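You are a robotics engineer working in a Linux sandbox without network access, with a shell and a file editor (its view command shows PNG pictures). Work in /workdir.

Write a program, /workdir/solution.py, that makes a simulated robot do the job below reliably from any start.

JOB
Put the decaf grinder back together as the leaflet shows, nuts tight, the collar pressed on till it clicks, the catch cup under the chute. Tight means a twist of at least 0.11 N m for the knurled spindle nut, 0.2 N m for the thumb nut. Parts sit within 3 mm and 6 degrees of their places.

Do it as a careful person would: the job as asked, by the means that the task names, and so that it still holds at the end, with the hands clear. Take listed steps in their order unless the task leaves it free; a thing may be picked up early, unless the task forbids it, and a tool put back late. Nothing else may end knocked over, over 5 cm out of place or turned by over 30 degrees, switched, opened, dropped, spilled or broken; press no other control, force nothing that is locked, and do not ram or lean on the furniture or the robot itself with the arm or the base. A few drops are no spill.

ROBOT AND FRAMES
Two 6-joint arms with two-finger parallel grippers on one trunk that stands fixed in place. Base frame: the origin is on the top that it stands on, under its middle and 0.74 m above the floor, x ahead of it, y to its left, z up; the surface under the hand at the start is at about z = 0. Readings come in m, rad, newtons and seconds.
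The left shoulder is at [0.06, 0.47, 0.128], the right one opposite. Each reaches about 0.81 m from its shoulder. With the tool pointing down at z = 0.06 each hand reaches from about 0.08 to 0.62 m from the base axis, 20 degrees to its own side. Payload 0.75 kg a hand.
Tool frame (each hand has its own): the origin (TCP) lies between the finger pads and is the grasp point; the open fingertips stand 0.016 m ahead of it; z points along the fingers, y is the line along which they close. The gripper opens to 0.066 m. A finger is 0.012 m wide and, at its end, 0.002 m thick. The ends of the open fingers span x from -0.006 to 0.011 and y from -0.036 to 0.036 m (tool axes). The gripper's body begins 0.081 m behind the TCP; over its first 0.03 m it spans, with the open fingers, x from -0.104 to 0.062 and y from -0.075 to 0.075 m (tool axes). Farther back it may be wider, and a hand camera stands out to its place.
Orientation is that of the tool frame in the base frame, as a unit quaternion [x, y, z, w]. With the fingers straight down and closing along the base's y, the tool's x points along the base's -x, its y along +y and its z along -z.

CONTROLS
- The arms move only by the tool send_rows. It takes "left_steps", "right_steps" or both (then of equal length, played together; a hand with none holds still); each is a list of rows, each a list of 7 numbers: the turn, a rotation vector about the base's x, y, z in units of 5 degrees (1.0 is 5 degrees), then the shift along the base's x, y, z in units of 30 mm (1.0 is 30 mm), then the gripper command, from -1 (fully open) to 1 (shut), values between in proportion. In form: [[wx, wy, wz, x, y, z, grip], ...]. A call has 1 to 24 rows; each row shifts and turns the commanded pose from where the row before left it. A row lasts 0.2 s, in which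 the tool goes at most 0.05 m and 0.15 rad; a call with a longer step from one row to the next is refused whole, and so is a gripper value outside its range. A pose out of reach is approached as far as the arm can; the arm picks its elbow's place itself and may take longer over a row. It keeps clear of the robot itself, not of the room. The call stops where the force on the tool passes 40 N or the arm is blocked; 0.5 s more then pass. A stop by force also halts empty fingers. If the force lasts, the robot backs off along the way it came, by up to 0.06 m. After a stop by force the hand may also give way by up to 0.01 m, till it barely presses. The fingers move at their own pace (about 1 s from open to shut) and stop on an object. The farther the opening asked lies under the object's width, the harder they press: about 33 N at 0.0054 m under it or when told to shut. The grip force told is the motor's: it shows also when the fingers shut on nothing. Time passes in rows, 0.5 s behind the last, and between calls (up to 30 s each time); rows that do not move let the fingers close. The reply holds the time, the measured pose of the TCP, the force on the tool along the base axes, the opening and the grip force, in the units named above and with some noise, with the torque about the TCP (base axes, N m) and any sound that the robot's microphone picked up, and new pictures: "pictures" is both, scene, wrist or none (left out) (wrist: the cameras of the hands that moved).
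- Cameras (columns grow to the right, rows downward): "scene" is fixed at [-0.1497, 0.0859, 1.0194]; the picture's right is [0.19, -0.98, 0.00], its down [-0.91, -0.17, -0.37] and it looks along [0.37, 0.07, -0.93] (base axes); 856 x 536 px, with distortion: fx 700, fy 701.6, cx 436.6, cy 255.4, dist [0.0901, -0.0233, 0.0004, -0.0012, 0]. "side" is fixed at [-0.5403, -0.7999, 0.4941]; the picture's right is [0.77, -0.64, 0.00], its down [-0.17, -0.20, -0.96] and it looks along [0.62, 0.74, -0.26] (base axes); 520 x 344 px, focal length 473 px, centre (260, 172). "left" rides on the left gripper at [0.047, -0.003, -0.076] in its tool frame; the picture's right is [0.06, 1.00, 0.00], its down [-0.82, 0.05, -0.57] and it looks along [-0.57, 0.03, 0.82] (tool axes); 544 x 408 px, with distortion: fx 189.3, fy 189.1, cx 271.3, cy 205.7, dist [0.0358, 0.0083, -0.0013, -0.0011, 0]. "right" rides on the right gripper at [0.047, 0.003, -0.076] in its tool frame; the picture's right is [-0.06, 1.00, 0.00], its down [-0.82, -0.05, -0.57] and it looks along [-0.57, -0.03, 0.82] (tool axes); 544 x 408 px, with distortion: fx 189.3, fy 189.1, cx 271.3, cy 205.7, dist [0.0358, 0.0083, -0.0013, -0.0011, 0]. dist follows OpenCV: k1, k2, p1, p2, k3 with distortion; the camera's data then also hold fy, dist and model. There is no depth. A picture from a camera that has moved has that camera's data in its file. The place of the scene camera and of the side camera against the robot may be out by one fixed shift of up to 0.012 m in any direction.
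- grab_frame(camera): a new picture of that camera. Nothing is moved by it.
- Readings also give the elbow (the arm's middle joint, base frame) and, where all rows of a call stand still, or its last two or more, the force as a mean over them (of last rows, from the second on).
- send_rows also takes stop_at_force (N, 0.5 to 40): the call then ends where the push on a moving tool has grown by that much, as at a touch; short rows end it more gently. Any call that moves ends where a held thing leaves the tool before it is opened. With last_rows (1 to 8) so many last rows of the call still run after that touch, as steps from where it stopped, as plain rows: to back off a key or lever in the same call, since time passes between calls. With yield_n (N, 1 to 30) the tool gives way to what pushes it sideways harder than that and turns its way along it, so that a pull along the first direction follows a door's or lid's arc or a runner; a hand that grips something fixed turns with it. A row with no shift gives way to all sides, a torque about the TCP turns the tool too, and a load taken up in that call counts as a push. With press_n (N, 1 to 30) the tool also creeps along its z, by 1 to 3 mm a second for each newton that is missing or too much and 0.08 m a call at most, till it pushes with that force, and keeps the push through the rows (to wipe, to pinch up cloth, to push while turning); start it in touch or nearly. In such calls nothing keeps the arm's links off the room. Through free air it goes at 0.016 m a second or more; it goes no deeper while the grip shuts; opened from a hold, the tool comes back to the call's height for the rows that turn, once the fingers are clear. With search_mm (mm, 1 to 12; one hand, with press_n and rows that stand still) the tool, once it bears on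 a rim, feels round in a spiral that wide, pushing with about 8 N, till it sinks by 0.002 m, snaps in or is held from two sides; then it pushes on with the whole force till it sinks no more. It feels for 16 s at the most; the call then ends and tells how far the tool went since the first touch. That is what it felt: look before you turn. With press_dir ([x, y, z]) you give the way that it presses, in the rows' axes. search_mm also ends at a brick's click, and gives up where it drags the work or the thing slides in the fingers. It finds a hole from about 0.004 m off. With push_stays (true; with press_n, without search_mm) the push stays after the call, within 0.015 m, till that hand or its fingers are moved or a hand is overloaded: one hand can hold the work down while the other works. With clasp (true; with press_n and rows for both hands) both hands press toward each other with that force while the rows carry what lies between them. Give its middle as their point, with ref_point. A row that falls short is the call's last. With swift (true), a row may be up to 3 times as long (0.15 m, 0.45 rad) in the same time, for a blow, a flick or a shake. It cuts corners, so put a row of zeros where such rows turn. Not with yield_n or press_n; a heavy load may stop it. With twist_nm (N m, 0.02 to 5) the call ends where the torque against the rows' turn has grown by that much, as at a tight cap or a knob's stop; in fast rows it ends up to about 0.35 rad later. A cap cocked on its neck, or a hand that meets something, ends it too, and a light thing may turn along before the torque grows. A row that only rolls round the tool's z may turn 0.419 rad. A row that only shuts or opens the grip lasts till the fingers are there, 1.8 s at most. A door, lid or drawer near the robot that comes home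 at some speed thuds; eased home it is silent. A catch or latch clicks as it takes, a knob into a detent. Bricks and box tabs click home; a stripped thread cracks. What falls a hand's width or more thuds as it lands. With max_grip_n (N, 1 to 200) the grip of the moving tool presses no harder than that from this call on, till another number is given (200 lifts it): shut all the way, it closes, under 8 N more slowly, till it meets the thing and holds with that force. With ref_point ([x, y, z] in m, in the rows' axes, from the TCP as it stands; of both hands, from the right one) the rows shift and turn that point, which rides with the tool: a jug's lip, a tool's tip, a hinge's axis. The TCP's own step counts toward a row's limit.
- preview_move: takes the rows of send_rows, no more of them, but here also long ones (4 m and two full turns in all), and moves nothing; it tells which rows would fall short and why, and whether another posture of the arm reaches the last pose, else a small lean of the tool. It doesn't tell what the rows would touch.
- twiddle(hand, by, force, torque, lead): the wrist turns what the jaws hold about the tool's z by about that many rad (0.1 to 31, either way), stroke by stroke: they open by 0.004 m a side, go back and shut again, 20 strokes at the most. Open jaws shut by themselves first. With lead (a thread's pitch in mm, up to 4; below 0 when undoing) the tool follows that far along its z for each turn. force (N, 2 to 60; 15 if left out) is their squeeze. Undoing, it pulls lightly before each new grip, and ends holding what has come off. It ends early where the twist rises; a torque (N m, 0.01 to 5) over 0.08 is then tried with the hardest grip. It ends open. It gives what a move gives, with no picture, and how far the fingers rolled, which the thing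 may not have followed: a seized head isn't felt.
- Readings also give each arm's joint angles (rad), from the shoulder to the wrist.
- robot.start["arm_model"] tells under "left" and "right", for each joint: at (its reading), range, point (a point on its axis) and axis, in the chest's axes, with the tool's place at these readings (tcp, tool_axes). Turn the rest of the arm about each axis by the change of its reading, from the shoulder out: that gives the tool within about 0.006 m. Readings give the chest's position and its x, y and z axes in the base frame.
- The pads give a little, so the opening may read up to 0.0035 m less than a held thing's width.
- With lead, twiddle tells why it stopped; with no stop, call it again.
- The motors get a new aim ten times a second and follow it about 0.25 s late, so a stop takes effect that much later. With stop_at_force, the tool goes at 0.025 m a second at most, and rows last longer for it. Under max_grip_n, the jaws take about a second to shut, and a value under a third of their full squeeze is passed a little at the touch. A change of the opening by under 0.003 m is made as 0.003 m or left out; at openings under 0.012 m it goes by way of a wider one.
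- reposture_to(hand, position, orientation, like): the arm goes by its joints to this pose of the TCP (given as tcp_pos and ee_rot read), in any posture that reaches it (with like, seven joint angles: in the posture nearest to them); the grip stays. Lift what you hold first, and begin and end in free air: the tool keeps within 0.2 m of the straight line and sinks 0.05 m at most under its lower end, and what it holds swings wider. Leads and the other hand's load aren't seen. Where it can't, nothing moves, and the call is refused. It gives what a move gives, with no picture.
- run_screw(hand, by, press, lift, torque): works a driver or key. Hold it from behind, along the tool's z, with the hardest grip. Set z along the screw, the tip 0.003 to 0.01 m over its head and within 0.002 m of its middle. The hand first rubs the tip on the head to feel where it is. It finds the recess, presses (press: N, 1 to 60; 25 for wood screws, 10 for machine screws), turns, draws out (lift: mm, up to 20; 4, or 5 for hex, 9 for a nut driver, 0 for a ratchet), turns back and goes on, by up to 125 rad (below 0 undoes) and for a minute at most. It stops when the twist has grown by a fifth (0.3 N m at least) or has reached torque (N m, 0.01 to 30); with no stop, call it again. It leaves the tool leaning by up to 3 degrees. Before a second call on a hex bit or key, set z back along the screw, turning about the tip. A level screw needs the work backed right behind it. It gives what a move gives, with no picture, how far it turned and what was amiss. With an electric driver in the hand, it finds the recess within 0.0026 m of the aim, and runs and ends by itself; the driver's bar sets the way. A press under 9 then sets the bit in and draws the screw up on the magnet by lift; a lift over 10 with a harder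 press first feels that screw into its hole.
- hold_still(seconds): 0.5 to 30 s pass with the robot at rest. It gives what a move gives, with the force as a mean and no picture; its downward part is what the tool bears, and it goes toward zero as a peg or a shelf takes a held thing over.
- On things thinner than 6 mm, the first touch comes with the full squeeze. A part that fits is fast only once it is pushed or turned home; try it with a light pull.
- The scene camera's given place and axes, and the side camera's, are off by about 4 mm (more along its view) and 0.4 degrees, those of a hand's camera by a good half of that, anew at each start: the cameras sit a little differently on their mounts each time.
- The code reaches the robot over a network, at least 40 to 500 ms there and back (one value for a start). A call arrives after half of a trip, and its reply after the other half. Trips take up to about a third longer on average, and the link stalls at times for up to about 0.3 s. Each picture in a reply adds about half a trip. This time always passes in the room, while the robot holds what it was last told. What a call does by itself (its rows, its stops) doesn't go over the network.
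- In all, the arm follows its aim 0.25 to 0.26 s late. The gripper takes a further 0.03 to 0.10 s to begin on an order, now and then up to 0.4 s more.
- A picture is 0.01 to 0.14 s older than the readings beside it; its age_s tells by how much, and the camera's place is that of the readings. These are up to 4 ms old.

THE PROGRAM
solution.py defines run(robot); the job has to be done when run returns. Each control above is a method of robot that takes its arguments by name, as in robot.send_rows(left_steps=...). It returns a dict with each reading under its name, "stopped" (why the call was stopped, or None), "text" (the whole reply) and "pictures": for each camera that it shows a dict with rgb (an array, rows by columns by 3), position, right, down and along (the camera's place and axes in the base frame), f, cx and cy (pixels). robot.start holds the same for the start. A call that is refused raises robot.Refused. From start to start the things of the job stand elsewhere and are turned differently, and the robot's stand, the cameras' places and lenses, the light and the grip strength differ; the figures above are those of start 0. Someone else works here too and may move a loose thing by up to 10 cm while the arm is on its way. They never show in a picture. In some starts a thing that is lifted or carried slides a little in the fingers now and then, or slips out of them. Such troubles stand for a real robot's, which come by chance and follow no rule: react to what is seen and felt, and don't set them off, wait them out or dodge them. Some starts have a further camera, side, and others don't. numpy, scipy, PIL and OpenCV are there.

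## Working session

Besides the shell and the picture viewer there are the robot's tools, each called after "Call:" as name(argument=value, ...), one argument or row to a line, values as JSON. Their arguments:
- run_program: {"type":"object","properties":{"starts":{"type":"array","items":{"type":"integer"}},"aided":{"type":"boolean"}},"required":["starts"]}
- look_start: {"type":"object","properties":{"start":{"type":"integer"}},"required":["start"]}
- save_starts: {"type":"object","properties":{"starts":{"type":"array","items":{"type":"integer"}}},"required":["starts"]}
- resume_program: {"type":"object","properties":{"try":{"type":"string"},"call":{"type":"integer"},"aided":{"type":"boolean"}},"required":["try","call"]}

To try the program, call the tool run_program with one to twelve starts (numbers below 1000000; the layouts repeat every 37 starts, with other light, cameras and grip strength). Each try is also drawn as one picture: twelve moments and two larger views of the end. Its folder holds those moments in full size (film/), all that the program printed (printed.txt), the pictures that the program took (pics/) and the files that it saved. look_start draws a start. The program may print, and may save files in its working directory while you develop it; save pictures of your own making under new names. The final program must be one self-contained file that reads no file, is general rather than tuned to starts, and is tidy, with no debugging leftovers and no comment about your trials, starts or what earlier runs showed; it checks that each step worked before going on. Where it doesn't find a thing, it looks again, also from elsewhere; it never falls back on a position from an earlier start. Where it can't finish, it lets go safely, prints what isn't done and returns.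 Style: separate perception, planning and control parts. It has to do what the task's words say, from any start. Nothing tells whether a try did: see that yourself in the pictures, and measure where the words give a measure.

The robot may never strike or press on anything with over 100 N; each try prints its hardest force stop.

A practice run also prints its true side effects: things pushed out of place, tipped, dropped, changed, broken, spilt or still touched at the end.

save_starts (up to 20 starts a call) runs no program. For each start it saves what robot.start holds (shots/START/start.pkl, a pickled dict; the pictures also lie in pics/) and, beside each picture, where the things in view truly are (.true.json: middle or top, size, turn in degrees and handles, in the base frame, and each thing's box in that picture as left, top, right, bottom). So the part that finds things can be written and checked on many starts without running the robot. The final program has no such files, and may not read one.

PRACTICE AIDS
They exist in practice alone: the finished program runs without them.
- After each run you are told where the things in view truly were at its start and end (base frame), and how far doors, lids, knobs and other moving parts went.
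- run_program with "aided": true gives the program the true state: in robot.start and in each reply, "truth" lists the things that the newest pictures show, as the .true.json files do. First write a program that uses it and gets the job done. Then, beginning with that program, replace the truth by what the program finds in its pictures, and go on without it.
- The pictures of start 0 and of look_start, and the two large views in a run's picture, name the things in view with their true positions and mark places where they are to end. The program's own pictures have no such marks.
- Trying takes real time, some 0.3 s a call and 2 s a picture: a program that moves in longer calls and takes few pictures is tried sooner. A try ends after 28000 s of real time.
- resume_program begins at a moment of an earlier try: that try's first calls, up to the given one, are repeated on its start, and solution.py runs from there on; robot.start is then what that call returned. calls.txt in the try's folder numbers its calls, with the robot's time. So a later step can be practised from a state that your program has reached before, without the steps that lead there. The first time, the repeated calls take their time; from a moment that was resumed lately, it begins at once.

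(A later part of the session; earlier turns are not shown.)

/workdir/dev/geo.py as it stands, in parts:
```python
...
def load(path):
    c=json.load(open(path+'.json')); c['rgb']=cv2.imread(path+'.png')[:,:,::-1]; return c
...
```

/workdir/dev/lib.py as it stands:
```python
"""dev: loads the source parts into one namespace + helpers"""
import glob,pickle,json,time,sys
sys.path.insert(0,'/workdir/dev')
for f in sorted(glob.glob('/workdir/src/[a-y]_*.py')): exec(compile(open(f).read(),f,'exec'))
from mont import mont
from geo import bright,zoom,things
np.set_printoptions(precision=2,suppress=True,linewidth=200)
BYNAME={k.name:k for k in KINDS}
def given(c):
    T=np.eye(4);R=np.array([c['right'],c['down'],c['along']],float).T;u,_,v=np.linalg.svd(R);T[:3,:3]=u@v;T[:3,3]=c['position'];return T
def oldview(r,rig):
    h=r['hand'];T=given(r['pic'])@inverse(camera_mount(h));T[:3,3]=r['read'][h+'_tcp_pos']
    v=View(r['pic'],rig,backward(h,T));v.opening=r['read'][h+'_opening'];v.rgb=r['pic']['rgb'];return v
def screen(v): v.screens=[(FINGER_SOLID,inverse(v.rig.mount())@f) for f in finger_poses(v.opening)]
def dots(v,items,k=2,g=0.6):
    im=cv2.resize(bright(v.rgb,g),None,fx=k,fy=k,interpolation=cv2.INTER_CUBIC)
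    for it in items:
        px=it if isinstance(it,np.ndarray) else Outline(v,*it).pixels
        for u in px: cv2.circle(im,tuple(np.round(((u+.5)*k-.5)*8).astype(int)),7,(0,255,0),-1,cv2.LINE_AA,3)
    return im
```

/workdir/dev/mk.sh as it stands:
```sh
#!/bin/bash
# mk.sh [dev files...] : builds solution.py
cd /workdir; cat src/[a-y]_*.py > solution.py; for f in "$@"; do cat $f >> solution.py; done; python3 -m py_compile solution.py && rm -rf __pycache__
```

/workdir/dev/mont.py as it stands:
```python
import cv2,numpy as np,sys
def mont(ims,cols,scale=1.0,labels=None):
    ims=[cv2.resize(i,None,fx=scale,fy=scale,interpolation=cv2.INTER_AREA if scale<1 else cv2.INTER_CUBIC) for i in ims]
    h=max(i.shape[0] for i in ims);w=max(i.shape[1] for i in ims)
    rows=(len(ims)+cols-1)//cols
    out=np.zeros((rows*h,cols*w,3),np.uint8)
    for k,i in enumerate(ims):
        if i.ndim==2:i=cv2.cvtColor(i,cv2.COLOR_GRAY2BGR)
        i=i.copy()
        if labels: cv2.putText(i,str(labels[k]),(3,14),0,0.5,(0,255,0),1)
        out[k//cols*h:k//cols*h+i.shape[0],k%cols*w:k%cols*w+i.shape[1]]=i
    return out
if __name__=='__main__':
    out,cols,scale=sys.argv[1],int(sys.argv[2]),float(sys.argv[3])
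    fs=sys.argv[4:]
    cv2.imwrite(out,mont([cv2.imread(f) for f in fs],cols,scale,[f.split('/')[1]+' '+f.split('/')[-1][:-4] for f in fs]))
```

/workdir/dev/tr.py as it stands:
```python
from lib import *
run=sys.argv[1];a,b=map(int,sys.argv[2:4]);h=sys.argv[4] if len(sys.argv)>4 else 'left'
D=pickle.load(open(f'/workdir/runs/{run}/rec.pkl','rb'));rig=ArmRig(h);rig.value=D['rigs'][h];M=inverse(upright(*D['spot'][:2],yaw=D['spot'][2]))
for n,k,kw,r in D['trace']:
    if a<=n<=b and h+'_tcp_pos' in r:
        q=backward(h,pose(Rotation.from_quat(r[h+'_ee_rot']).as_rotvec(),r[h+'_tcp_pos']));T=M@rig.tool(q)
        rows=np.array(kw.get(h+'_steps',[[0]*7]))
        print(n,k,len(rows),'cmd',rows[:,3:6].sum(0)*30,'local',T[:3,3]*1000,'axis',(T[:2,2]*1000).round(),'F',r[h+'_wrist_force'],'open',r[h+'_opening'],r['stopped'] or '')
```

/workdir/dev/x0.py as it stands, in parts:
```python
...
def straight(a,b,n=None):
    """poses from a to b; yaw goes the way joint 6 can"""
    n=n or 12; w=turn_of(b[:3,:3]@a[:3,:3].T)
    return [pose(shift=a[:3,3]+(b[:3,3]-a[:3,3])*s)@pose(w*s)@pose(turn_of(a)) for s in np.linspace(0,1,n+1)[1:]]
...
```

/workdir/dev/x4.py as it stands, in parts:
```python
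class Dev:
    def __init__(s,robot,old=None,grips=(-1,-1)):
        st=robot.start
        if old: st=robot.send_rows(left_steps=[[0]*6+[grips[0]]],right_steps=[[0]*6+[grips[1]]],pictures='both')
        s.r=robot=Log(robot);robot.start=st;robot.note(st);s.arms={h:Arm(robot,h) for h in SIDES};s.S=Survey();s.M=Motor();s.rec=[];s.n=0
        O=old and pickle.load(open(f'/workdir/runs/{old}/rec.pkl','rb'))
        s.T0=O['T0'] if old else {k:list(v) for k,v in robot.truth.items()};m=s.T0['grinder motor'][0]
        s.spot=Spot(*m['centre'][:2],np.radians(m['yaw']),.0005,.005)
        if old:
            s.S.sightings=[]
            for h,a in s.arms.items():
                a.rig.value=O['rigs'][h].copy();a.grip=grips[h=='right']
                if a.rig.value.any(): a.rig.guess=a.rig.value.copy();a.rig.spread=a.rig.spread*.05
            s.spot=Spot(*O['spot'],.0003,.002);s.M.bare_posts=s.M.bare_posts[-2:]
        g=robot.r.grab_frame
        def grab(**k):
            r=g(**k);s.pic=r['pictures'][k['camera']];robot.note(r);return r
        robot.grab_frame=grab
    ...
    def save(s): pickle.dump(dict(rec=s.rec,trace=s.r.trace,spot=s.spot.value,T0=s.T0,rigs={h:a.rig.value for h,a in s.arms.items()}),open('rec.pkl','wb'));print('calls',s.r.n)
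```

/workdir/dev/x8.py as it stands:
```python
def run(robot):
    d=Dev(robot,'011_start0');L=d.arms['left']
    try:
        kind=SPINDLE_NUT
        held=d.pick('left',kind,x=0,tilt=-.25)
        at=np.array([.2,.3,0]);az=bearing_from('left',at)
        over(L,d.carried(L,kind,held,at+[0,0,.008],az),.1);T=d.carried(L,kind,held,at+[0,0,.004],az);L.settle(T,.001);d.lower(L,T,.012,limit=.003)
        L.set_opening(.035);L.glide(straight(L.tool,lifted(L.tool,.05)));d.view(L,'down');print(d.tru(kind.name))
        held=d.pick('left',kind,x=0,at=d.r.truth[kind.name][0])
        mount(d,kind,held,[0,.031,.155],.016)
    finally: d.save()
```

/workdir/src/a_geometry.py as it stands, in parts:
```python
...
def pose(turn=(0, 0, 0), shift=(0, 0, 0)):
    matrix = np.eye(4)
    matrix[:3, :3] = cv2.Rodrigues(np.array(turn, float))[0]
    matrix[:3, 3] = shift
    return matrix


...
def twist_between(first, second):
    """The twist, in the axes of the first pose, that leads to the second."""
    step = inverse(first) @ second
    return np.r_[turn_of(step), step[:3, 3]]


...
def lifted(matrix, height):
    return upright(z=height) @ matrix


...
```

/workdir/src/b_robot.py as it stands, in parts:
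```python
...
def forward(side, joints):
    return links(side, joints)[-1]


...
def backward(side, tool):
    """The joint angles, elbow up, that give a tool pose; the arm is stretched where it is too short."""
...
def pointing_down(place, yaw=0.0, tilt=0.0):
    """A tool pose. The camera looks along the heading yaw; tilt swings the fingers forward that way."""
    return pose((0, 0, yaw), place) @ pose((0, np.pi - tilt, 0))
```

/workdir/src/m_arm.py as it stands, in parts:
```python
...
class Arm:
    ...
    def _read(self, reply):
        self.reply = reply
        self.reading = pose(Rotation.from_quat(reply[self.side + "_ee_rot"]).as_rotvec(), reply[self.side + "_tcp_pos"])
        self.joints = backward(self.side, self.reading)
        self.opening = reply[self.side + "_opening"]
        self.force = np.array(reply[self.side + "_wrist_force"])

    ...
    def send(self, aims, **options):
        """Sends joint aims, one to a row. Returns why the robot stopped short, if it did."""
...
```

Call:
resume_program(
  try="011_start0",
  call=155,
  aided=true,
)

```text
start 0: the program ran to its end; ended at 268 s after 55 calls; force stops 0; side effects: gr nut is still touched; picture: runs/014_start0/film.png
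truly, at the start (base frame, m): grinder motor middle [0.324, 0.17, 0.078], turned -90.0 degrees; brass bearing middle [0.136, 0.265, 0.004], turned 5.0 degrees; sweeper middle [0.182, 0.249, 0.005], turned 85.0 degrees; cone burr middle [0.268, 0.407, 0.01], turned 144.0 degrees; red bush middle [0.441, 0.303, 0.005], turned -165.0 degrees; burr housing middle [0.357, 0.524, 0.017], turned -1.0 degrees; ring burr middle [0.306, -0.034, 0.014], turned -81.0 degrees; bean hopper middle [0.339, -0.202, 0.038], turned -71.0 degrees; knobbed lid middle [0.155, 0.011, 0.014], turned 133.0 degrees; catch cup middle [0.16, 0.108, 0.029], turned 67.0 degrees; knurled spindle nut middle [0.148, 0.356, 0.006], turned -105.0 degrees; thumb nut middle [0.385, 0.299, 0.007], turned 158.0 degrees; thumb nut middle [0.16, -0.089, 0.007], turned 51.0 degrees; grind collar middle [0.437, -0.084, 0.015], turned -80.0 degrees; grinder leaflet middle [0.575, 0.284, 0.133], turned -90.0 degrees
truly, at the end (base frame, m): grinder motor middle [0.324, 0.17, 0.078], turned -90.0 degrees; sweeper middle [0.355, 0.17, 0.112], turned 134.0 degrees; cone burr middle [0.355, 0.17, 0.127], turned 115.0 degrees; red bush middle [0.354, 0.171, 0.141], turned -120.0 degrees; burr housing middle [0.357, 0.524, 0.017], turned -1.0 degrees; ring burr middle [0.306, -0.034, 0.014], turned -81.0 degrees; bean hopper middle [0.339, -0.202, 0.038], turned -71.0 degrees; knobbed lid middle [0.155, 0.011, 0.014], turned 133.0 degrees; catch cup middle [0.16, 0.108, 0.029], turned 67.0 degrees; knurled spindle nut middle [0.357, 0.17, 0.165], turned -88.0 degrees; thumb nut middle [0.385, 0.299, 0.007], turned 158.0 degrees; thumb nut middle [0.16, -0.089, 0.007], turned 51.0 degrees; grind collar middle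 [0.437, -0.084, 0.015], turned -80.0 degrees; tap handle middle [0.285, -0.43, 0.07], turned 90.0 degrees; tap handle middle [0.225, -0.43, 0.07], turned 90.0 degrees; tap handle middle [0.345, -0.43, 0.07], turned 90.0 degrees
pick knurled spindle nut [0.95 0.73] spot-truth [0.2  1.12] err [ 3.04  0.28 -0.59 -0.45 -0.18  0.17] opening 0.0197 33.3 call 8
  in hand q 0.71 at [ 0.5  -0.04 17.82] axis [ 266.22   -3.75 -963.91] change [-0.14  0.43 -0.82] opening 0.0197
[[ 2.   4.   6.   8. ]
 [-1.5 -1.5 -1.5 -1.3]
 [ 0.2  0.2  0.1 -0.1]
 [-1.4  0.6  2.4  3.2]
 [14.1 20.  27.4 29. ]]
knurled spindle nut: [0.199, 0.3, 0.006] local [-130.2 -124.9    6. ] z [0.0, 0.012] tilt 0 yaw -104.0
pick knurled spindle nut [0.76 0.78] spot-truth [-0.23  0.33] err [-2.39 -2.87 -4.83  0.25  0.29 -0.28] opening 0.0197 33.0 call 31
  in hand q 0.68 at [ 0.19 -0.14 18.28] axis [  14.93   -3.4  -999.88] change [ 0.02 -0.06 -0.47] opening 0.0197
  in hand q 0.31 at [ 5.18 -0.8  18.39] axis [  46.8    -4.8  -998.89] change [ 4.99 -0.66  0.11] opening 0.0192
  motor 0.88 [0.01 0.2  0.16] knurled spindle nut: [0.355, 0.171, 0.17] local [ -1.   30.9 170. ] z [0.156, 0.185] tilt 47 yaw -88.0 believed [ -0.79  30.79 163.94]
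[[ 2.   4.   6.   8. ]
 [-0.4 -0.2  0.5  1.4]
 [ 0.5  0.3 -0.3 -0.8]
 [ 0.3  1.3  2.2  3. ]
 [ 2.5 11.2  9.  11.1]]
   knurled spindle nut: [0.357, 0.17, 0.165] local [  0.   32.9 165. ] z [0.15, 0.179] tilt 46 yaw -88.0 believed foot 152.5299026218805 call 43
calls 43
```

```bash
cd /workdir/dev; python3 tr.py 014_start0 27 60
```

```text
27 send_rows 3 cmd [ 1.87 -1.93 -2.55] local [-128.91 -123.86   19.57] axis [1. 4.] F [-2.6, 5.2, 2.2] open 0.0348 
28 send_rows 3 cmd [-5.96  6.77 -2.77] local [-131.33 -126.29   18.48] axis [ -8. -10.] F [0.8, -2.1, 1.2] open 0.0348 
29 send_rows 3 cmd [ 5.23 -4.22  7.49] local [-129.93 -124.15   22.02] axis [13. 11.] F [5.0, -5.7, -1.1] open 0.0348 
30 send_rows 3 cmd [-0.71 -0.57 -5.52] local [-130.93 -125.04   19.08] axis [1. 4.] F [-3.1, 5.4, -0.6] open 0.0348 
31 send_rows 1 cmd [0. 0. 0.] local [-130.45 -124.94   18.75] axis [-1.  0.] F [-3.7, 3.4, 0.0] open 0.0197 
32 send_rows 6 cmd [ 2.96 -4.38 46.46] local [-127.85 -122.78   59.64] axis [-1. -0.] F [-0.5, -0.5, -6.6] open 0.0197 
33 send_rows 14 cmd [ 158.57 -130.32   94.78] local [  9.37  40.44 163.99] axis [ 1. -8.] F [6.4, -5.9, 10.8] open 0.0196 
34 send_rows 3 cmd [-9.96  9.53 21.73] local [  1.79  33.06 170.13] axis [-20. -21.] F [12.7, -12.3, 2.9] open 0.0194 
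35 send_rows 3 cmd [-0.83  1.2   5.96] local [ -0.66  29.79 173.55] axis [-22. -31.] F [6.6, -7.5, 0.2] open 0.0192 
36 send_rows 3 cmd [ 2.75 -0.6   1.76] local [ -1.15  30.7  174.94] axis [-15. -19.] F [9.6, -8.7, 2.1] open 0.0192 
37 send_rows 3 cmd [ 2.9  -2.8   5.29] local [ -0.21  32.79 178.11] axis [-11.  -9.] F [2.5, -2.8, -2.0] open 0.0192 
38 send_rows 3 cmd [-4.44  0.5  -4.43] local [  0.07  31.29 176.66] axis [ -9. -15.] F [9.4, -8.8, 3.0] open 0.0192 
39 send_rows 3 cmd [ 0.03  0.07 -2.  ] local [ -0.14  31.08 175.06] axis [ -6. -14.] F [9.0, -8.1, 2.9] open 0.0192 
40 send_rows 3 cmd [ 0.89  0.75 -2.17] local [ -0.52  31.09 173.71] axis [-11.  -9.] F [7.2, -6.4, 2.5] open 0.0192 
41 send_rows 3 cmd [  1.14  -0.57 -16.16] local [ -0.33  31.28 172.7 ] axis [-6. -9.] F [3.8, -4.6, 11.2] open 0.0192 
42 send_rows 2 cmd [-0.06  0.06 -2.  ] local [  0.27  31.96 171.61] axis [-1. -7.] F [3.4, -3.1, 9.0] open 0.0192 
43 send_rows 2 cmd [ 0.73  0.89 -2.04] local [  0.78  32.85 170.44] axis [ 3. -2.] F [4.4, -3.8, 11.1] open 0.0192 
```

```bash
cd /workdir/dev; cat > tr2.py <<'E'
from lib import *
run=sys.argv[1];h=sys.argv[2] if len(sys.argv)>2 else 'left'
D=pickle.load(open(f'/workdir/runs/{run}/rec.pkl','rb'));C=None
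std=None
for n,k,kw,r in D['trace']:
    if h+'_tcp_pos' in r:
        T=pose(Rotation.from_quat(r[h+'_ee_rot']).as_rotvec(),r[h+'_tcp_pos']);q=backward(h,T)
        if std is None: std=set(r);print(std)
        rows=np.array(kw.get(h+'_steps',[[0]*7]))
        if C is None or k!='send_rows' or r['stopped']: C=T.copy()
        else:
            for w in rows: C[:3,:3]=pose(w[:3]*np.radians(5))[:3,:3]@C[:3,:3];C[:3,3]+=w[3:6]*.03
        print(n,len(rows),'q',q,'lead',((backward(h,C)-q)*1000).round(),'xyz',((C[:3,3]-T[:3,3])*1000).round(),r['stopped'] or '',{a:r[a] for a in set(r)-std})
E
python3 tr2.py 014_start0 | cut -c1-600
```

```text
{'left_elbow', 'right_ee_rot', 'right_opening', 'left_wrist_force', 'left_ee_rot', 'truth', 'left_tcp_pos', 'right_grip_force', 'right_wrist_force', 'left_wrist_torque', 'left_grip_force', 't', 'left_joint angles', 'left_opening', 'stopped', 'right_elbow', 'right_wrist_torque', "left joints allow a turn about the tool's z of", 'right_joint angles', 'chest position', 'right_tcp_pos', 'chest axes'}
1 15 q [ 0.88 -0.44  2.5   0.03  1.31  0.01] lead [0. 0. 0. 0. 0. 0.] xyz [0. 0. 0.]  {}
2 5 q [ 0.86 -0.3   2.6   0.03  1.11 -0.  ] lead [ 4.  3. -4. -2.  3.  6.] xyz [ 0. -1.  0.]  {}
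3 3 q [ 0.87 -0.27  2.58  0.03  1.1  -0.  ] lead [  4.  -1. -12.  -2.  -2.   2.] xyz [ 3. -4.  2.]  {}
4 5 q [ 0.87 -0.23  2.61  0.03  1.04  0.  ] lead [ 4. -5.  4. -3. -4.  6.] xyz [-0.  0. -0.]  {}
5 3 q [ 0.88 -0.23  2.61  0.03  1.03  0.01] lead [-1. -2. -1.  1. -0. -4.] xyz [ 0. -0.  0.]  {}
6 3 q [ 0.88 -0.23  2.61  0.03  1.03  0.01] lead [ -7.   2. -13.   6.   7. -10.] xyz [ 2. -3.  2.]  {}
7 3 q [ 0.87 -0.21  2.61  0.03  1.01  0.  ] lead [-1. -4. -9.  2. -2. -4.] xyz [ 3. -4.  2.]  {}
8 1 q [ 0.86 -0.21  2.61  0.03  1.01 -0.01] lead [ 7. -6. -7.  0. -0.  4.] xyz [ 2. -3.  2.]  {'left_mean force': [-1.68, 1.7, 1.84], 'right_mean force': [0.14, 0.05, 0.09]}
9 6 q [ 0.86 -0.35  2.53  0.04  1.2  -0.01] lead [  1. -17. -16.   2.   8.  -5.] xyz [ 3. -4.  6.]  {}
10 8 q [0.85 0.03 2.34 0.04 1.07 0.01] lead [ 0.  8.  3.  1. -7.  1.] xyz [-1.  0. -3.]  {}
11 3 q [0.85 0.03 2.33 0.04 1.07 0.01] lead [  4. -23. -16.  -4.   5.   2.] xyz [ 5. -6.  8.]  {}
12 2 q [0.85 0.03 2.32 0.03 1.08 0.01] lead [  3. -26. -10.  -3.   5.   0.] xyz [ 4. -5.  8.]  {}
13 3 q [0.85 0.02 2.33 0.03 1.08 0.01] lead [ -1. -25.  -1.   5.   8.  -1.] xyz [ 0. -2.  6.]  {}
14 3 q [ 0.85  0.03  2.33  0.04  1.07 -0.  ] lead [-1.  5.  1. -1. -4.  5.] xyz [ 0.  0. -1.]  {}
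15 3 q [0.85 0.03 2.33 0.04 1.07 0.  ] lead [ -2.  10.   1.  -5. -10.   6.] xyz [ 1.  0. -3.]  {}
16 2 q [0.85 0.03 2.33 0.04 1.07 0.01] lead [ -4.  16.   5.  -3. -16.   1.] xyz [ 1.  1. -5.]  {}
17 2 q [0.85 0.04 2.34 0.04 1.06 0.01] lead [ -4.  20.   4.  -3. -16.   1.] xyz [ 0.  2. -6.]  {}
18 1 q [0.86 0.04 2.34 0.06 1.05 0.01] lead [-11.  18.   4. -22. -12.  -6.] xyz [ 4.  5. -5.]  {'left_mean force': [-7.97, -2.96, 30.4], 'right_mean force': [0.08, 0.28, -0.16]}
19 5 q [ 0.86 -0.08  2.26  0.05  1.24  0.03] lead [ -0. -26. -14.   4.  10.  -5.] xyz [ 3. -4.  9.]  {}
20 13 q [ 0.85 -0.29  2.43  0.04  1.03 -0.01] lead [ 6. -5.  4. -4. -4.  9.] xyz [-1. -0.  0.]  {}
21 5 q [ 0.86 -0.23  2.51  0.04  0.88  0.02] lead [ 5. -4.  4. -3. -3. -0.] xyz [-1.  0. -0.]  {}
22 3 q [ 0.86 -0.22  2.51  0.03  0.87  0.01] lead [ -4.   0. -14.   6.   1.  -7.] xyz [ 3. -4.  3.]  {}
23 3 q [ 0.86 -0.22  2.51  0.04  0.87  0.01] lead [ -3.  -1. -16.   3.  13.  -5.] xyz [ 3. -3.  4.]  {}
24 2 q [ 0.85 -0.21  2.5   0.04  0.88  0.  ] lead [  1.  -6. -10.  -4.   5.  -1.] xyz [ 3. -3.  4.]  {}
25 5 q [ 0.85 -0.17  2.53  0.04  0.81 -0.  ] lead [ 8. -6.  3. -5.  0.  7.] xyz [-1. -0.  1.]  {}
26 3 q [ 0.85 -0.17  2.53  0.04  0.81  0.01] lead [  4.  -6. -12.  -3.  12.   5.] xyz [ 2. -3.  4.]  {}
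27 3 q [ 0.85 -0.16  2.52  0.03  0.8   0.02] lead [-1. -6. -8.  6.  1. -6.] xyz [ 2. -3.  3.]  {}
28 3 q [ 0.85 -0.16  2.52  0.04  0.81  0.01] lead [  1. -11.   6.   1.   4.  -2.] xyz [-2.  1.  1.]  {}
29 3 q [ 0.85 -0.18  2.53  0.04  0.8   0.  ] lead [  2. -24.  -0.  -3.   2.   1.] xyz [ 1. -2.  5.]  {}
30 3 q [ 0.85 -0.17  2.53  0.03  0.8   0.01] lead [  4.   1. -13.  -0.   9.  -2.] xyz [ 2. -3.  3.]  {}
31 1 q [ 0.85 -0.16  2.53  0.04  0.8   0.01] lead [  4.  -4. -10.  -2.   7.   4.] xyz [ 2. -3.  3.]  {'left_mean force': [-4.62, 4.68, -0.23], 'right_mean force': [-0.01, -0.04, 0.15]}
32 6 q [ 0.85 -0.27  2.45  0.04  0.98  0.01] lead [  4. -24. -12.  -3.   5.   5.] xyz [ 3. -4.  8.]  {}
33 14 q [0.77 0.27 1.42 0.04 1.48 0.02] lead [ 1. -1.  8.  1.  6. -1.] xyz [-3.  2. -2.]  {}
34 3 q [0.77 0.25 1.43 0.04 1.51 0.02] lead [  3. -37.   5.  -2.  16.  -8.] xyz [-5.  4. 14.]  {}
35 3 q [0.77 0.24 1.43 0.04 1.53 0.01] lead [ -0. -42.   4.   0.   2.  -5.] xyz [-3.  3. 16.]  {}
36 3 q [0.77 0.23 1.44 0.04 1.52 0.01] lead [  0. -39.  -3.  -4.  -0.   0.] xyz [-1.  1. 17.]  {}
37 3 q [0.77 0.23 1.43 0.04 1.52 0.02] lead [  1. -38. -10.  -0.  -2.  -4.] xyz [ 0. -0. 19.]  {}
38 3 q [0.77 0.23 1.43 0.04 1.51 0.01] lead [  4. -38.   0.   1.  -0.  -5.] xyz [-3.  0. 16.]  {}
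39 3 q [0.77 0.23 1.44 0.04 1.51 0.01] lead [  4. -37.  -1.  -0.   1.   3.] xyz [-3.  0. 16.]  {}
40 3 q [0.77 0.23 1.45 0.04 1.5  0.01] lead [  2. -37.   2.  -0.  -4.   2.] xyz [-2.  1. 15.]  {}
41 3 q [0.77 0.23 1.45 0.04 1.49 0.01] lead [-0. -1.  2.  3.  0. -1.] xyz [-1.  0. -0.]  {}
42 2 q [0.77 0.23 1.46 0.04 1.49 0.01] lead [ 1. -0.  5.  1.  3. -4.] xyz [-2.  1. -1.]  {}
43 2 q [0.77 0.23 1.46 0.04 1.48 0.01] lead [ 1.  1.  6. -5.  7. -4.] xyz [-2.  2. -2.]  {}
```

```bash
cd /workdir; python3 - <<'E'
s=open('dev/x4.py').read()
s=s.replace("        g=robot.r.grab_frame\n","""        for a in s.arms.values():
            def f(course,a=a,F=a.follow,**k):
                r=F(course,**k);s.r.trace[-1][3]['dbg']=f"way {a.way.astype(int)} miss {((a.joints-course[-1])*1000).round()} lead {((a.aim-a.joints)*1000).round()} sag {(a.lag.state[:,0]*1000).round()} play {(a.lag.state[:,1]*1000).round()}";return r
            a.follow=f
        g=robot.r.grab_frame
""")
open('dev/x4.py','w').write(s)
E
cat > dev/tr2.py <<'E'
from lib import *
D=pickle.load(open(f'/workdir/runs/{sys.argv[1]}/rec.pkl','rb'));a,b=map(int,sys.argv[2:4])
for n,k,kw,r in D['trace']:
    if 'dbg' in r and a<=n<=b: print(n,r['dbg'].replace('. ',' ').replace('.]',']').replace('  ',' ').replace('  ',' '))
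E
dev/mk.sh dev/x0.py dev/x4.py dev/x7.py dev/x8.py
```

```text
(no output)
```

Call:
resume_program(
  try="011_start0",
  call=155,
  aided=true,
)

```text
start 0: the program ran to its end; ended at 274 s after 59 calls; force stops 0; side effects: gr nut is still touched; gr nut does not stay where it was left; picture: runs/015_start0/film.png
truly, at the start (base frame, m): grinder motor middle [0.324, 0.17, 0.078], turned -90.0 degrees; brass bearing middle [0.136, 0.265, 0.004], turned 5.0 degrees; sweeper middle [0.182, 0.249, 0.005], turned 85.0 degrees; cone burr middle [0.268, 0.407, 0.01], turned 144.0 degrees; red bush middle [0.441, 0.303, 0.005], turned -165.0 degrees; burr housing middle [0.357, 0.524, 0.017], turned -1.0 degrees; ring burr middle [0.306, -0.034, 0.014], turned -81.0 degrees; bean hopper middle [0.339, -0.202, 0.038], turned -71.0 degrees; knobbed lid middle [0.155, 0.011, 0.014], turned 133.0 degrees; catch cup middle [0.16, 0.108, 0.029], turned 67.0 degrees; knurled spindle nut middle [0.148, 0.356, 0.006], turned -105.0 degrees; thumb nut middle [0.385, 0.299, 0.007], turned 158.0 degrees; thumb nut middle [0.16, -0.089, 0.007], turned 51.0 degrees; grind collar middle [0.437, -0.084, 0.015], turned -80.0 degrees; grinder leaflet middle [0.575, 0.284, 0.133], turned -90.0 degrees
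truly, at the end (base frame, m): grinder motor middle [0.324, 0.17, 0.078], turned -90.0 degrees; sweeper middle [0.355, 0.17, 0.112], turned 134.0 degrees; cone burr middle [0.355, 0.17, 0.127], turned 115.0 degrees; red bush middle [0.355, 0.171, 0.141], turned -119.0 degrees; burr housing middle [0.357, 0.524, 0.017], turned -1.0 degrees; ring burr middle [0.306, -0.034, 0.014], turned -81.0 degrees; bean hopper middle [0.339, -0.202, 0.038], turned -71.0 degrees; knobbed lid middle [0.155, 0.011, 0.014], turned 133.0 degrees; catch cup middle [0.16, 0.108, 0.029], turned 67.0 degrees; knurled spindle nut middle [0.358, 0.168, 0.162], turned -89.0 degrees; thumb nut middle [0.385, 0.299, 0.007], turned 158.0 degrees; thumb nut middle [0.16, -0.089, 0.007], turned 51.0 degrees; grind collar middle [0.437, -0.084, 0.015], turned -80.0 degrees; tap handle middle [0.285, -0.43, 0.07], turned 90.0 degrees; tap handle middle [0.225, -0.43, 0.07], turned 90.0 degrees; tap handle middle [0.345, -0.43, 0.07], turned 90.0 degrees
pick knurled spindle nut [0.98 0.59] spot-truth [0.1  1.34] err [-1.92  0.42  3.4   0.49 -0.18  0.39] opening 0.0197 33.2 call 14
  in hand q 0.8 at [-1.15 -0.14 17.07] axis [ 259.43    0.12 -965.76] change [-0.24  0.04 -1.41] opening 0.0197
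[[ 2.   4.   6. ]
 [ 0.9  0.3  0.4]
 [-0.5  0.   0. ]
 [ 0.4  1.2  3.1]
 [-2.  15.7 22.6]]
knurled spindle nut: [0.201, 0.3, 0.006] local [-130.2 -122.9    6. ] z [0.0, 0.012] tilt 0 yaw -93.0
pick knurled spindle nut [0.87 0.79] spot-truth [-0.55 -0.1 ] err [ 0.15 -1.42  1.9   0.23 -0.28 -0.87] opening 0.0192 33.2 call 32
  in hand q 0.65 at [-0.54 -0.29 18.74] axis [  23.48   -5.55 -999.71] change [ 0.02 -0.32 -0.41] opening 0.0192
  in hand q 0.45 at [ 0.45  0.09 17.85] axis [  28.29   -5.21 -999.59] change [ 0.98  0.37 -0.89] opening 0.019
  motor 0.93 [-0.03  0.09  0.22] knurled spindle nut: [0.356, 0.17, 0.167] local [ -0.   31.9 167. ] z [0.153, 0.181] tilt 44 yaw -90.0 believed [ -0.59  30.71 163.98]
[[ 2.   4.   6.   8. ]
 [-0.3  0.3  1.1  1.2]
 [ 0.2 -0.6 -1.5 -1.6]
 [ 1.8  1.5  2.1  3.9]
 [ 2.5  9.1 11.5 10. ]]
   knurled spindle nut: [0.358, 0.168, 0.162] local [  2.   33.9 162. ] z [0.148, 0.176] tilt 43 yaw -89.0 believed foot 153.24962028709106 call 47
calls 47
```

```bash
cd /workdir/dev; python3 tr2.py 015_start0 0 60
```

```text
1 way [ 1 1 1 -1 -1 1] miss [ -2 -69 -21 1 60 -5] lead [ 4 81 19 -3 -63 8] sag [ 1 58 12 -1 -58 5] play [ 2 22 7 3 3 3]
2 way [-1 1 1 -1 -1 1] miss [ -6 -28 18 2 5 -1] lead [ 6 108 1 -5 -66 9] sag [ 7 81 -3 -2 -62 6] play [ 2 23 6 3 3 3]
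3 way [ 1 1 -1 -1 -1 1] miss [ 5 -2 5 -1 -4 5] lead [ 3 106 -15 -4 -62 4] sag [ 4 82 -6 -2 -60 3] play [ 1 23 8 3 3 3]
4 way [-1 1 -1 1 1 -1] miss [ 6 4 -3 -1 -1 1] lead [ -4 101 -11 2 -56 -0] sag [ 1 80 -5 -1 -60 3] play [ 2 23 7 3 4 3]
5 way [-1 -1 1 1 1 -1] miss [ 3 -24 -3 -1 2 -1] lead [ -3 82 6 2 -58 1] sag [ 0 93 -3 -1 -60 3] play [ 2 12 8 3 3 3]
6 way [-1 1 1 1 -1 -1] miss [-1 1 3 4 0 -1] lead [ -0 104 2 -3 -64 2] sag [ 1 92 -5 -1 -60 3] play [ 2 12 8 3 3 3]
7 way [ 1 1 1 -1 -1 1] miss [-2 1 2 -2 -0 -2] lead [ 5 102 0 -2 -64 8] sag [ 2 92 -5 0 -60 4] play [ 2 12 8 3 3 3]
8 way [ 1 1 -1 1 1 1] miss [-1 0 -0 4 -5 -2] lead [ 5 102 -12 -1 -52 9] sag [ 2 92 -4 -1 -59 5] play [ 2 12 8 2 4 3]
9 way [ 1 1 1 -1 -1 1] miss [ 1 -5 6 2 3 1] lead [ 3 109 -2 -6 -65 7] sag [ 2 95 -8 -3 -60 5] play [ 2 12 7 2 4 3]
10 way [ 1 1 -1 -1 -1 1] miss [ 1 6 -3 0 0 0] lead [ 3 101 -12 -5 -64 8] sag [ 2 93 -7 -3 -60 5] play [ 2 12 7 2 4 3]
11 way [-1 1 1 -1 -1 1] miss [-2 -5 2 -1 5 -0] lead [ 2 110 -1 -4 -70 7] sag [ 3 95 -7 -3 -62 5] play [ 2 12 7 2 4 3]
12 way [ 1 1 1 1 -1 1] miss [-2 1 3 1 1 0] lead [ 7 106 -4 -1 -67 7] sag [ 3 94 -7 -3 -63 5] play [ 2 12 7 2 4 3]
13 way [ 1 1 -1 -1 1 1] miss [ 3 -1 2 -2 -1 0] lead [ 3 107 -16 -4 -57 7] sag [ 2 95 -8 -3 -62 5] play [ 2 12 7 2 4 3]
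15 way [ 1 -1 -1 1 1 -1] miss [ 3 10 -11 -1 -8 0] lead [ 1 72 -4 0 -50 1] sag [ 2 87 1 -2 -56 4] play [ 2 13 7 2 4 3]
16 way [-1 1 1 1 -1 1] miss [ 2 8 22 -1 -27 3] lead [ -1 91 -14 2 -33 4] sag [ 1 79 -19 -1 -32 2] play [ 2 13 6 2 4 3]
17 way [-1 1 -1 1 1 -1] miss [-0 9 2 1 -7 -3] lead [ -1 83 -28 1 -21 2] sag [ 1 75 -20 -1 -28 3] play [ 2 12 7 2 4 3]
18 way [-1 -1 -1 -1 1 1] miss [-4 6 -4 3 4 -2] lead [ 3 56 -22 -7 -27 8] sag [ 1 72 -18 -3 -29 4] play [ 2 14 6 3 4 3]
19 way [ 1 -1 1 -1 -1 1] miss [-4 -1 -2 4 -1 -2] lead [ 7 58 -10 -9 -33 9] sag [ 1 72 -18 -3 -29 4] play [ 2 14 6 3 4 3]
20 way [ 1 1 1 -1 -1 1] miss [-1 -5 0 -0 1 -0] lead [ 3 91 -12 -5 -35 7] sag [ 1 72 -18 -3 -29 4] play [ 2 14 6 3 4 3]
21 way [ 1 1 1 -1 -1 1] miss [ -2 -11 -1 1 8 -6] lead [ 5 97 -11 -6 -42 12] sag [ 1 72 -18 -3 -29 4] play [ 2 14 6 3 4 3]
23 way [ 1 -1 -1 -1 1 1] miss [ -4 11 -14 -6 4 5] lead [ 0 47 -10 1 -30 1] sag [ 1 63 -6 -3 -33 -1] play [ 2 15 6 3 4 3]
24 way [-1 1 1 1 -1 -1] miss [ -5 1 -10 -1 13 -6] lead [ 3 77 10 1 -51 3] sag [ 5 62 2 -2 -44 4] play [ 2 15 7 3 5 3]
25 way [ 1 1 1 1 -1 1] miss [ -5 -13 9 9 3 -9] lead [ 12 90 -0 -8 -52 16] sag [ 9 72 -5 -2 -47 12] play [ 2 15 7 3 5 3]
26 way [ 1 1 -1 -1 -1 1] miss [ 5 2 2 5 -4 4] lead [ 6 85 -14 -9 -48 11] sag [ 6 71 -6 -5 -45 10] play [ 2 15 7 3 5 3]
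27 way [-1 1 -1 -1 1 -1] miss [ 5 1 0 -6 -2 9] lead [ -1 84 -14 -2 -38 -2] sag [ 4 71 -7 -2 -44 6] play [ 2 15 7 3 5 3]
28 way [-1 1 1 1 -1 -1] miss [ 3 -5 6 -5 -5 6] lead [ -1 91 -6 5 -44 -4] sag [ 3 74 -10 1 -41 2] play [ 2 15 6 3 5 4]
29 way [-1 1 -1 1 1 -1] miss [ -4 2 2 8 -1 -11] lead [ 4 87 -18 -5 -35 10] sag [ 4 73 -11 -3 -40 8] play [ 2 15 7 3 5 3]
30 way [ 1 1 -1 -1 1 1] miss [-1 -0 2 1 0 -2] lead [ 8 87 -19 -7 -36 13] sag [ 5 73 -11 -3 -41 8] play [ 2 15 7 3 5 4]
31 way [ 1 1 1 -1 -1 1] miss [ 1 -4 1 0 2 -1] lead [ 6 93 -5 -6 -48 13] sag [ 4 75 -12 -3 -42 9] play [ 2 15 7 3 5 4]
33 way [ 1 -1 -1 -1 1 1] miss [ 5 7 -12 -5 0 6] lead [ 4 53 -6 -1 -37 6] sag [ 4 70 -2 -3 -42 9] play [ 2 16 6 3 5 4]
34 way [-1 1 1 1 -1 1] miss [ 3 43 -11 -1 -39 9] lead [-1 43 16 -0 -7 3] sag [ 2 34 8 -3 -6 0] play [ 2 12 7 3 4 4]
35 way [-1 -1 1 1 1 -1] miss [ 1 18 4 1 -14 -1] lead [-1 3 11 -1 13 -2] sag [ 1 24 6 -3 2 1] play [ 2 18 7 3 5 3]
36 way [-1 -1 -1 1 1 1] miss [-0 6 -2 4 11 1] lead [-1 1 1 -4 -4 4] sag [ 2 22 7 -3 -3 1] play [ 2 19 6 3 5 3]
37 way [-1 -1 -1 -1 -1 -1] miss [-1 3 -1 1 4 1] lead [ -0 0 2 -6 -12 -4] sag [ 2 21 7 -3 -5 0] play [ 2 19 6 3 5 3]
38 way [ 1 -1 1 -1 -1 -1] miss [-1 -3 7 2 -3 -6] lead [ 5 5 7 -8 -7 4] sag [ 2 22 4 -4 -4 0] play [ 2 19 6 3 5 3]
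39 way [ 1 -1 -1 -1 -1 1] miss [-1 -0 -4 2 3 -6] lead [ 5 5 2 -9 -11 10] sag [ 2 22 6 -5 -4 3] play [ 3 19 5 3 5 4]
40 way [ 1 1 -1 -1 1 1] miss [ 1 3 2 -1 -3 2] lead [ 4 38 -2 -6 4 5] sag [ 2 21 6 -4 -3 2] play [ 2 18 5 3 5 4]
41 way [-1 -1 -1 1 1 -1] miss [-1 -0 -0 2 6 -4] lead [ 1 3 1 -3 -4 3] sag [ 3 21 6 -5 -5 4] play [ 2 18 5 3 5 3]
42 way [ 1 -1 -1 -1 -1 1] miss [ 1 -0 -1 -4 -2 3] lead [ 3 3 2 -4 -9 4] sag [ 2 21 6 -4 -5 3] play [ 2 18 5 3 5 3]
43 way [-1 -1 -1 1 1 -1] miss [ 2 -0 0 -1 4 -1] lead [-3 3 2 -0 -4 0] sag [ 1 21 6 -3 -6 3] play [ 2 18 5 3 5 3]
44 way [-1 -1 1 1 -1 -1] miss [-1 -2 -4 3 5 -5] lead [ 0 5 15 -4 -16 4] sag [ 1 21 6 -3 -6 3] play [ 2 18 5 3 5 3]
45 way [ 1 1 1 -1 -1 1] miss [-0 -2 -2 2 -2 2] lead [ 4 41 13 -8 -10 4] sag [ 1 21 6 -3 -6 3] play [ 2 18 5 3 5 3]
46 way [ 1 1 1 -1 -1 -1] miss [ 2 -5 -1 -2 -10 -2] lead [ 2 43 12 -4 -2 1] sag [ 1 21 6 -3 -6 3] play [ 2 18 5 3 5 3]
47 way [-1 1 1 1 1 1] miss [-1 -5 -6 2 -3 -0] lead [-1 44 18 -3 2 7] sag [ 1 21 6 -3 -6 3] play [ 2 18 5 3 5 3]
```

```bash
cd /workdir; cat > dev/x9.py <<'E'
def run(robot):
    d=Dev(robot,'011_start0');L=d.arms['left']
    def raw(T,n=None):
        a=forward('left',L.aim);L.send([backward('left',t) for t in straight(a,T,n or 8)]);return (L.aim-L.joints)*1000
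    def probe(tag):
        for T in (pointing_down([.22,.3,.09],-.8),pointing_down([.40,.12,.25],-.8)):
            raw(lifted(T,.14) if T[2,3]<.1 else lifted(T,.0),12);raw(T);q=backward('left',T);r=[]
            for s in(1,-1):
                L.send([q-s*.05]);L.send([q-s*.05*k/4 for k in(3,2,1,0)]);r.append((L.aim-L.joints)*1000)
            print(tag,'sag',((r[0]+r[1])/2).round(),'play',((r[0]-r[1])/2).round());raw(lifted(T,.25-T[2,3]))
    try:
        probe('resumed')
        T=L.reading;t=L.reply['t']
        r=d.r.reposture_to(hand='left',position=list(T[:3,3]),orientation=list(Rotation.from_matrix(T[:3,:3]).as_quat()),like=L.reply['left_joint angles']);L._read(r);print('repost',r['t']-t,twist_between(T,L.reading)*1000,r['text'][-150:])
        L.aim=backward('left',T);a=L.reading;L.send([L.aim]*3);print('still',twist_between(a,L.reading)*1000)
        probe('repostured')
        a=L.reading;print(L.send([backward('left',lifted(forward('left',L.aim),-.004*k)) for k in range(1,12)],stop_at_force=.5),twist_between(a,L.reading)*1000)
        a=L.reading;L.send([L.aim]*3);print('still',twist_between(a,L.reading)*1000)
        probe('stopped')
    finally: d.save()
E
dev/mk.sh dev/x0.py dev/x4.py dev/x7.py dev/x9.py
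```

```text
(no output)
```

Call:
resume_program(
  try="011_start0",
  call=155,
)

```text
start 0: the program ran to its end; ended at 283 s after 47 calls; force stops 0; side effects: none; picture: runs/016_start0/film.png
truly, at the start (base frame, m): grinder motor middle [0.324, 0.17, 0.078], turned -90.0 degrees; brass bearing middle [0.136, 0.265, 0.004], turned 5.0 degrees; sweeper middle [0.182, 0.249, 0.005], turned 85.0 degrees; cone burr middle [0.268, 0.407, 0.01], turned 144.0 degrees; red bush middle [0.441, 0.303, 0.005], turned -165.0 degrees; burr housing middle [0.357, 0.524, 0.017], turned -1.0 degrees; ring burr middle [0.306, -0.034, 0.014], turned -81.0 degrees; bean hopper middle [0.339, -0.202, 0.038], turned -71.0 degrees; knobbed lid middle [0.155, 0.011, 0.014], turned 133.0 degrees; catch cup middle [0.16, 0.108, 0.029], turned 67.0 degrees; knurled spindle nut middle [0.148, 0.356, 0.006], turned -105.0 degrees; thumb nut middle [0.385, 0.299, 0.007], turned 158.0 degrees; thumb nut middle [0.16, -0.089, 0.007], turned 51.0 degrees; grind collar middle [0.437, -0.084, 0.015], turned -80.0 degrees; grinder leaflet middle [0.575, 0.284, 0.133], turned -90.0 degrees
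truly, at the end (base frame, m): grinder motor middle [0.324, 0.17, 0.078], turned -90.0 degrees; sweeper middle [0.355, 0.17, 0.112], turned 134.0 degrees; cone burr middle [0.355, 0.17, 0.127], turned 115.0 degrees; red bush middle [0.356, 0.17, 0.141], turned -120.0 degrees; burr housing middle [0.357, 0.524, 0.017], turned -1.0 degrees; ring burr middle [0.306, -0.034, 0.014], turned -81.0 degrees; bean hopper middle [0.339, -0.202, 0.038], turned -71.0 degrees; knobbed lid middle [0.155, 0.011, 0.014], turned 133.0 degrees; catch cup middle [0.16, 0.108, 0.029], turned 67.0 degrees; knurled spindle nut middle [0.148, 0.356, 0.006], turned -105.0 degrees; thumb nut middle [0.385, 0.299, 0.007], turned 158.0 degrees; thumb nut middle [0.16, -0.089, 0.007], turned 51.0 degrees; grind collar middle [0.437, -0.084, 0.015], turned -80.0 degrees; tap handle middle [0.285, -0.43, 0.07], turned 90.0 degrees; tap handle middle [0.225, -0.43, 0.07], turned 90.0 degrees; tap handle middle [0.345, -0.43, 0.07], turned 90.0 degrees
resumed sag [  3.  53.   9.  -7. -39.   8.] play [ 2. 13.  6.  3.  5.  3.]
resumed sag [ 3. -4. 25. -7. -8.  3.] play [ 3. 22.  0.  3.  8.  5.]
repost 0.8000000000000114 [-3.18  7.86 -0.05 -0.53 -0.04  2.99] 253]
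right_elbow: [-0.0241, -0.4482, 0.4209]
chest position: [-0.0001, 0.0001, 0.1279]
chest axes: [[1.0, 0.0, 0.0], [0.0, 1.0, 0.0], [0.0, 0.0, 1.0]]
still [ 0.78  1.84  0.   -0.01  0.    0.5 ]
repostured sag [  2. -10.  -3.   1.  -4.   1.] play [ 4. 11.  8.  3.  3.  5.]
repostured sag [  1. -32.   9.   0.  -7.   1.] play [ 3. 21.  3.  1.  4.  5.]
stopped in row 2 (left hand): the force on the tool changed by as much as was asked; the commanded pose now lies on the row's line, as far along as the tool got [-0.06  0.03  2.62 -0.68  0.08  3.87]
still [ 0.06 -0.03 -2.62  0.44  0.42  5.83]
stopped sag [ -1.  69. -17.   3. -18.  -2.] play [ 5. 13.  4.  3.  7.  7.]
stopped sag [  1.  29. -41.   3.  31.   1.] play [ 2. 24. -2.  2.  7.  1.]
calls 46
```

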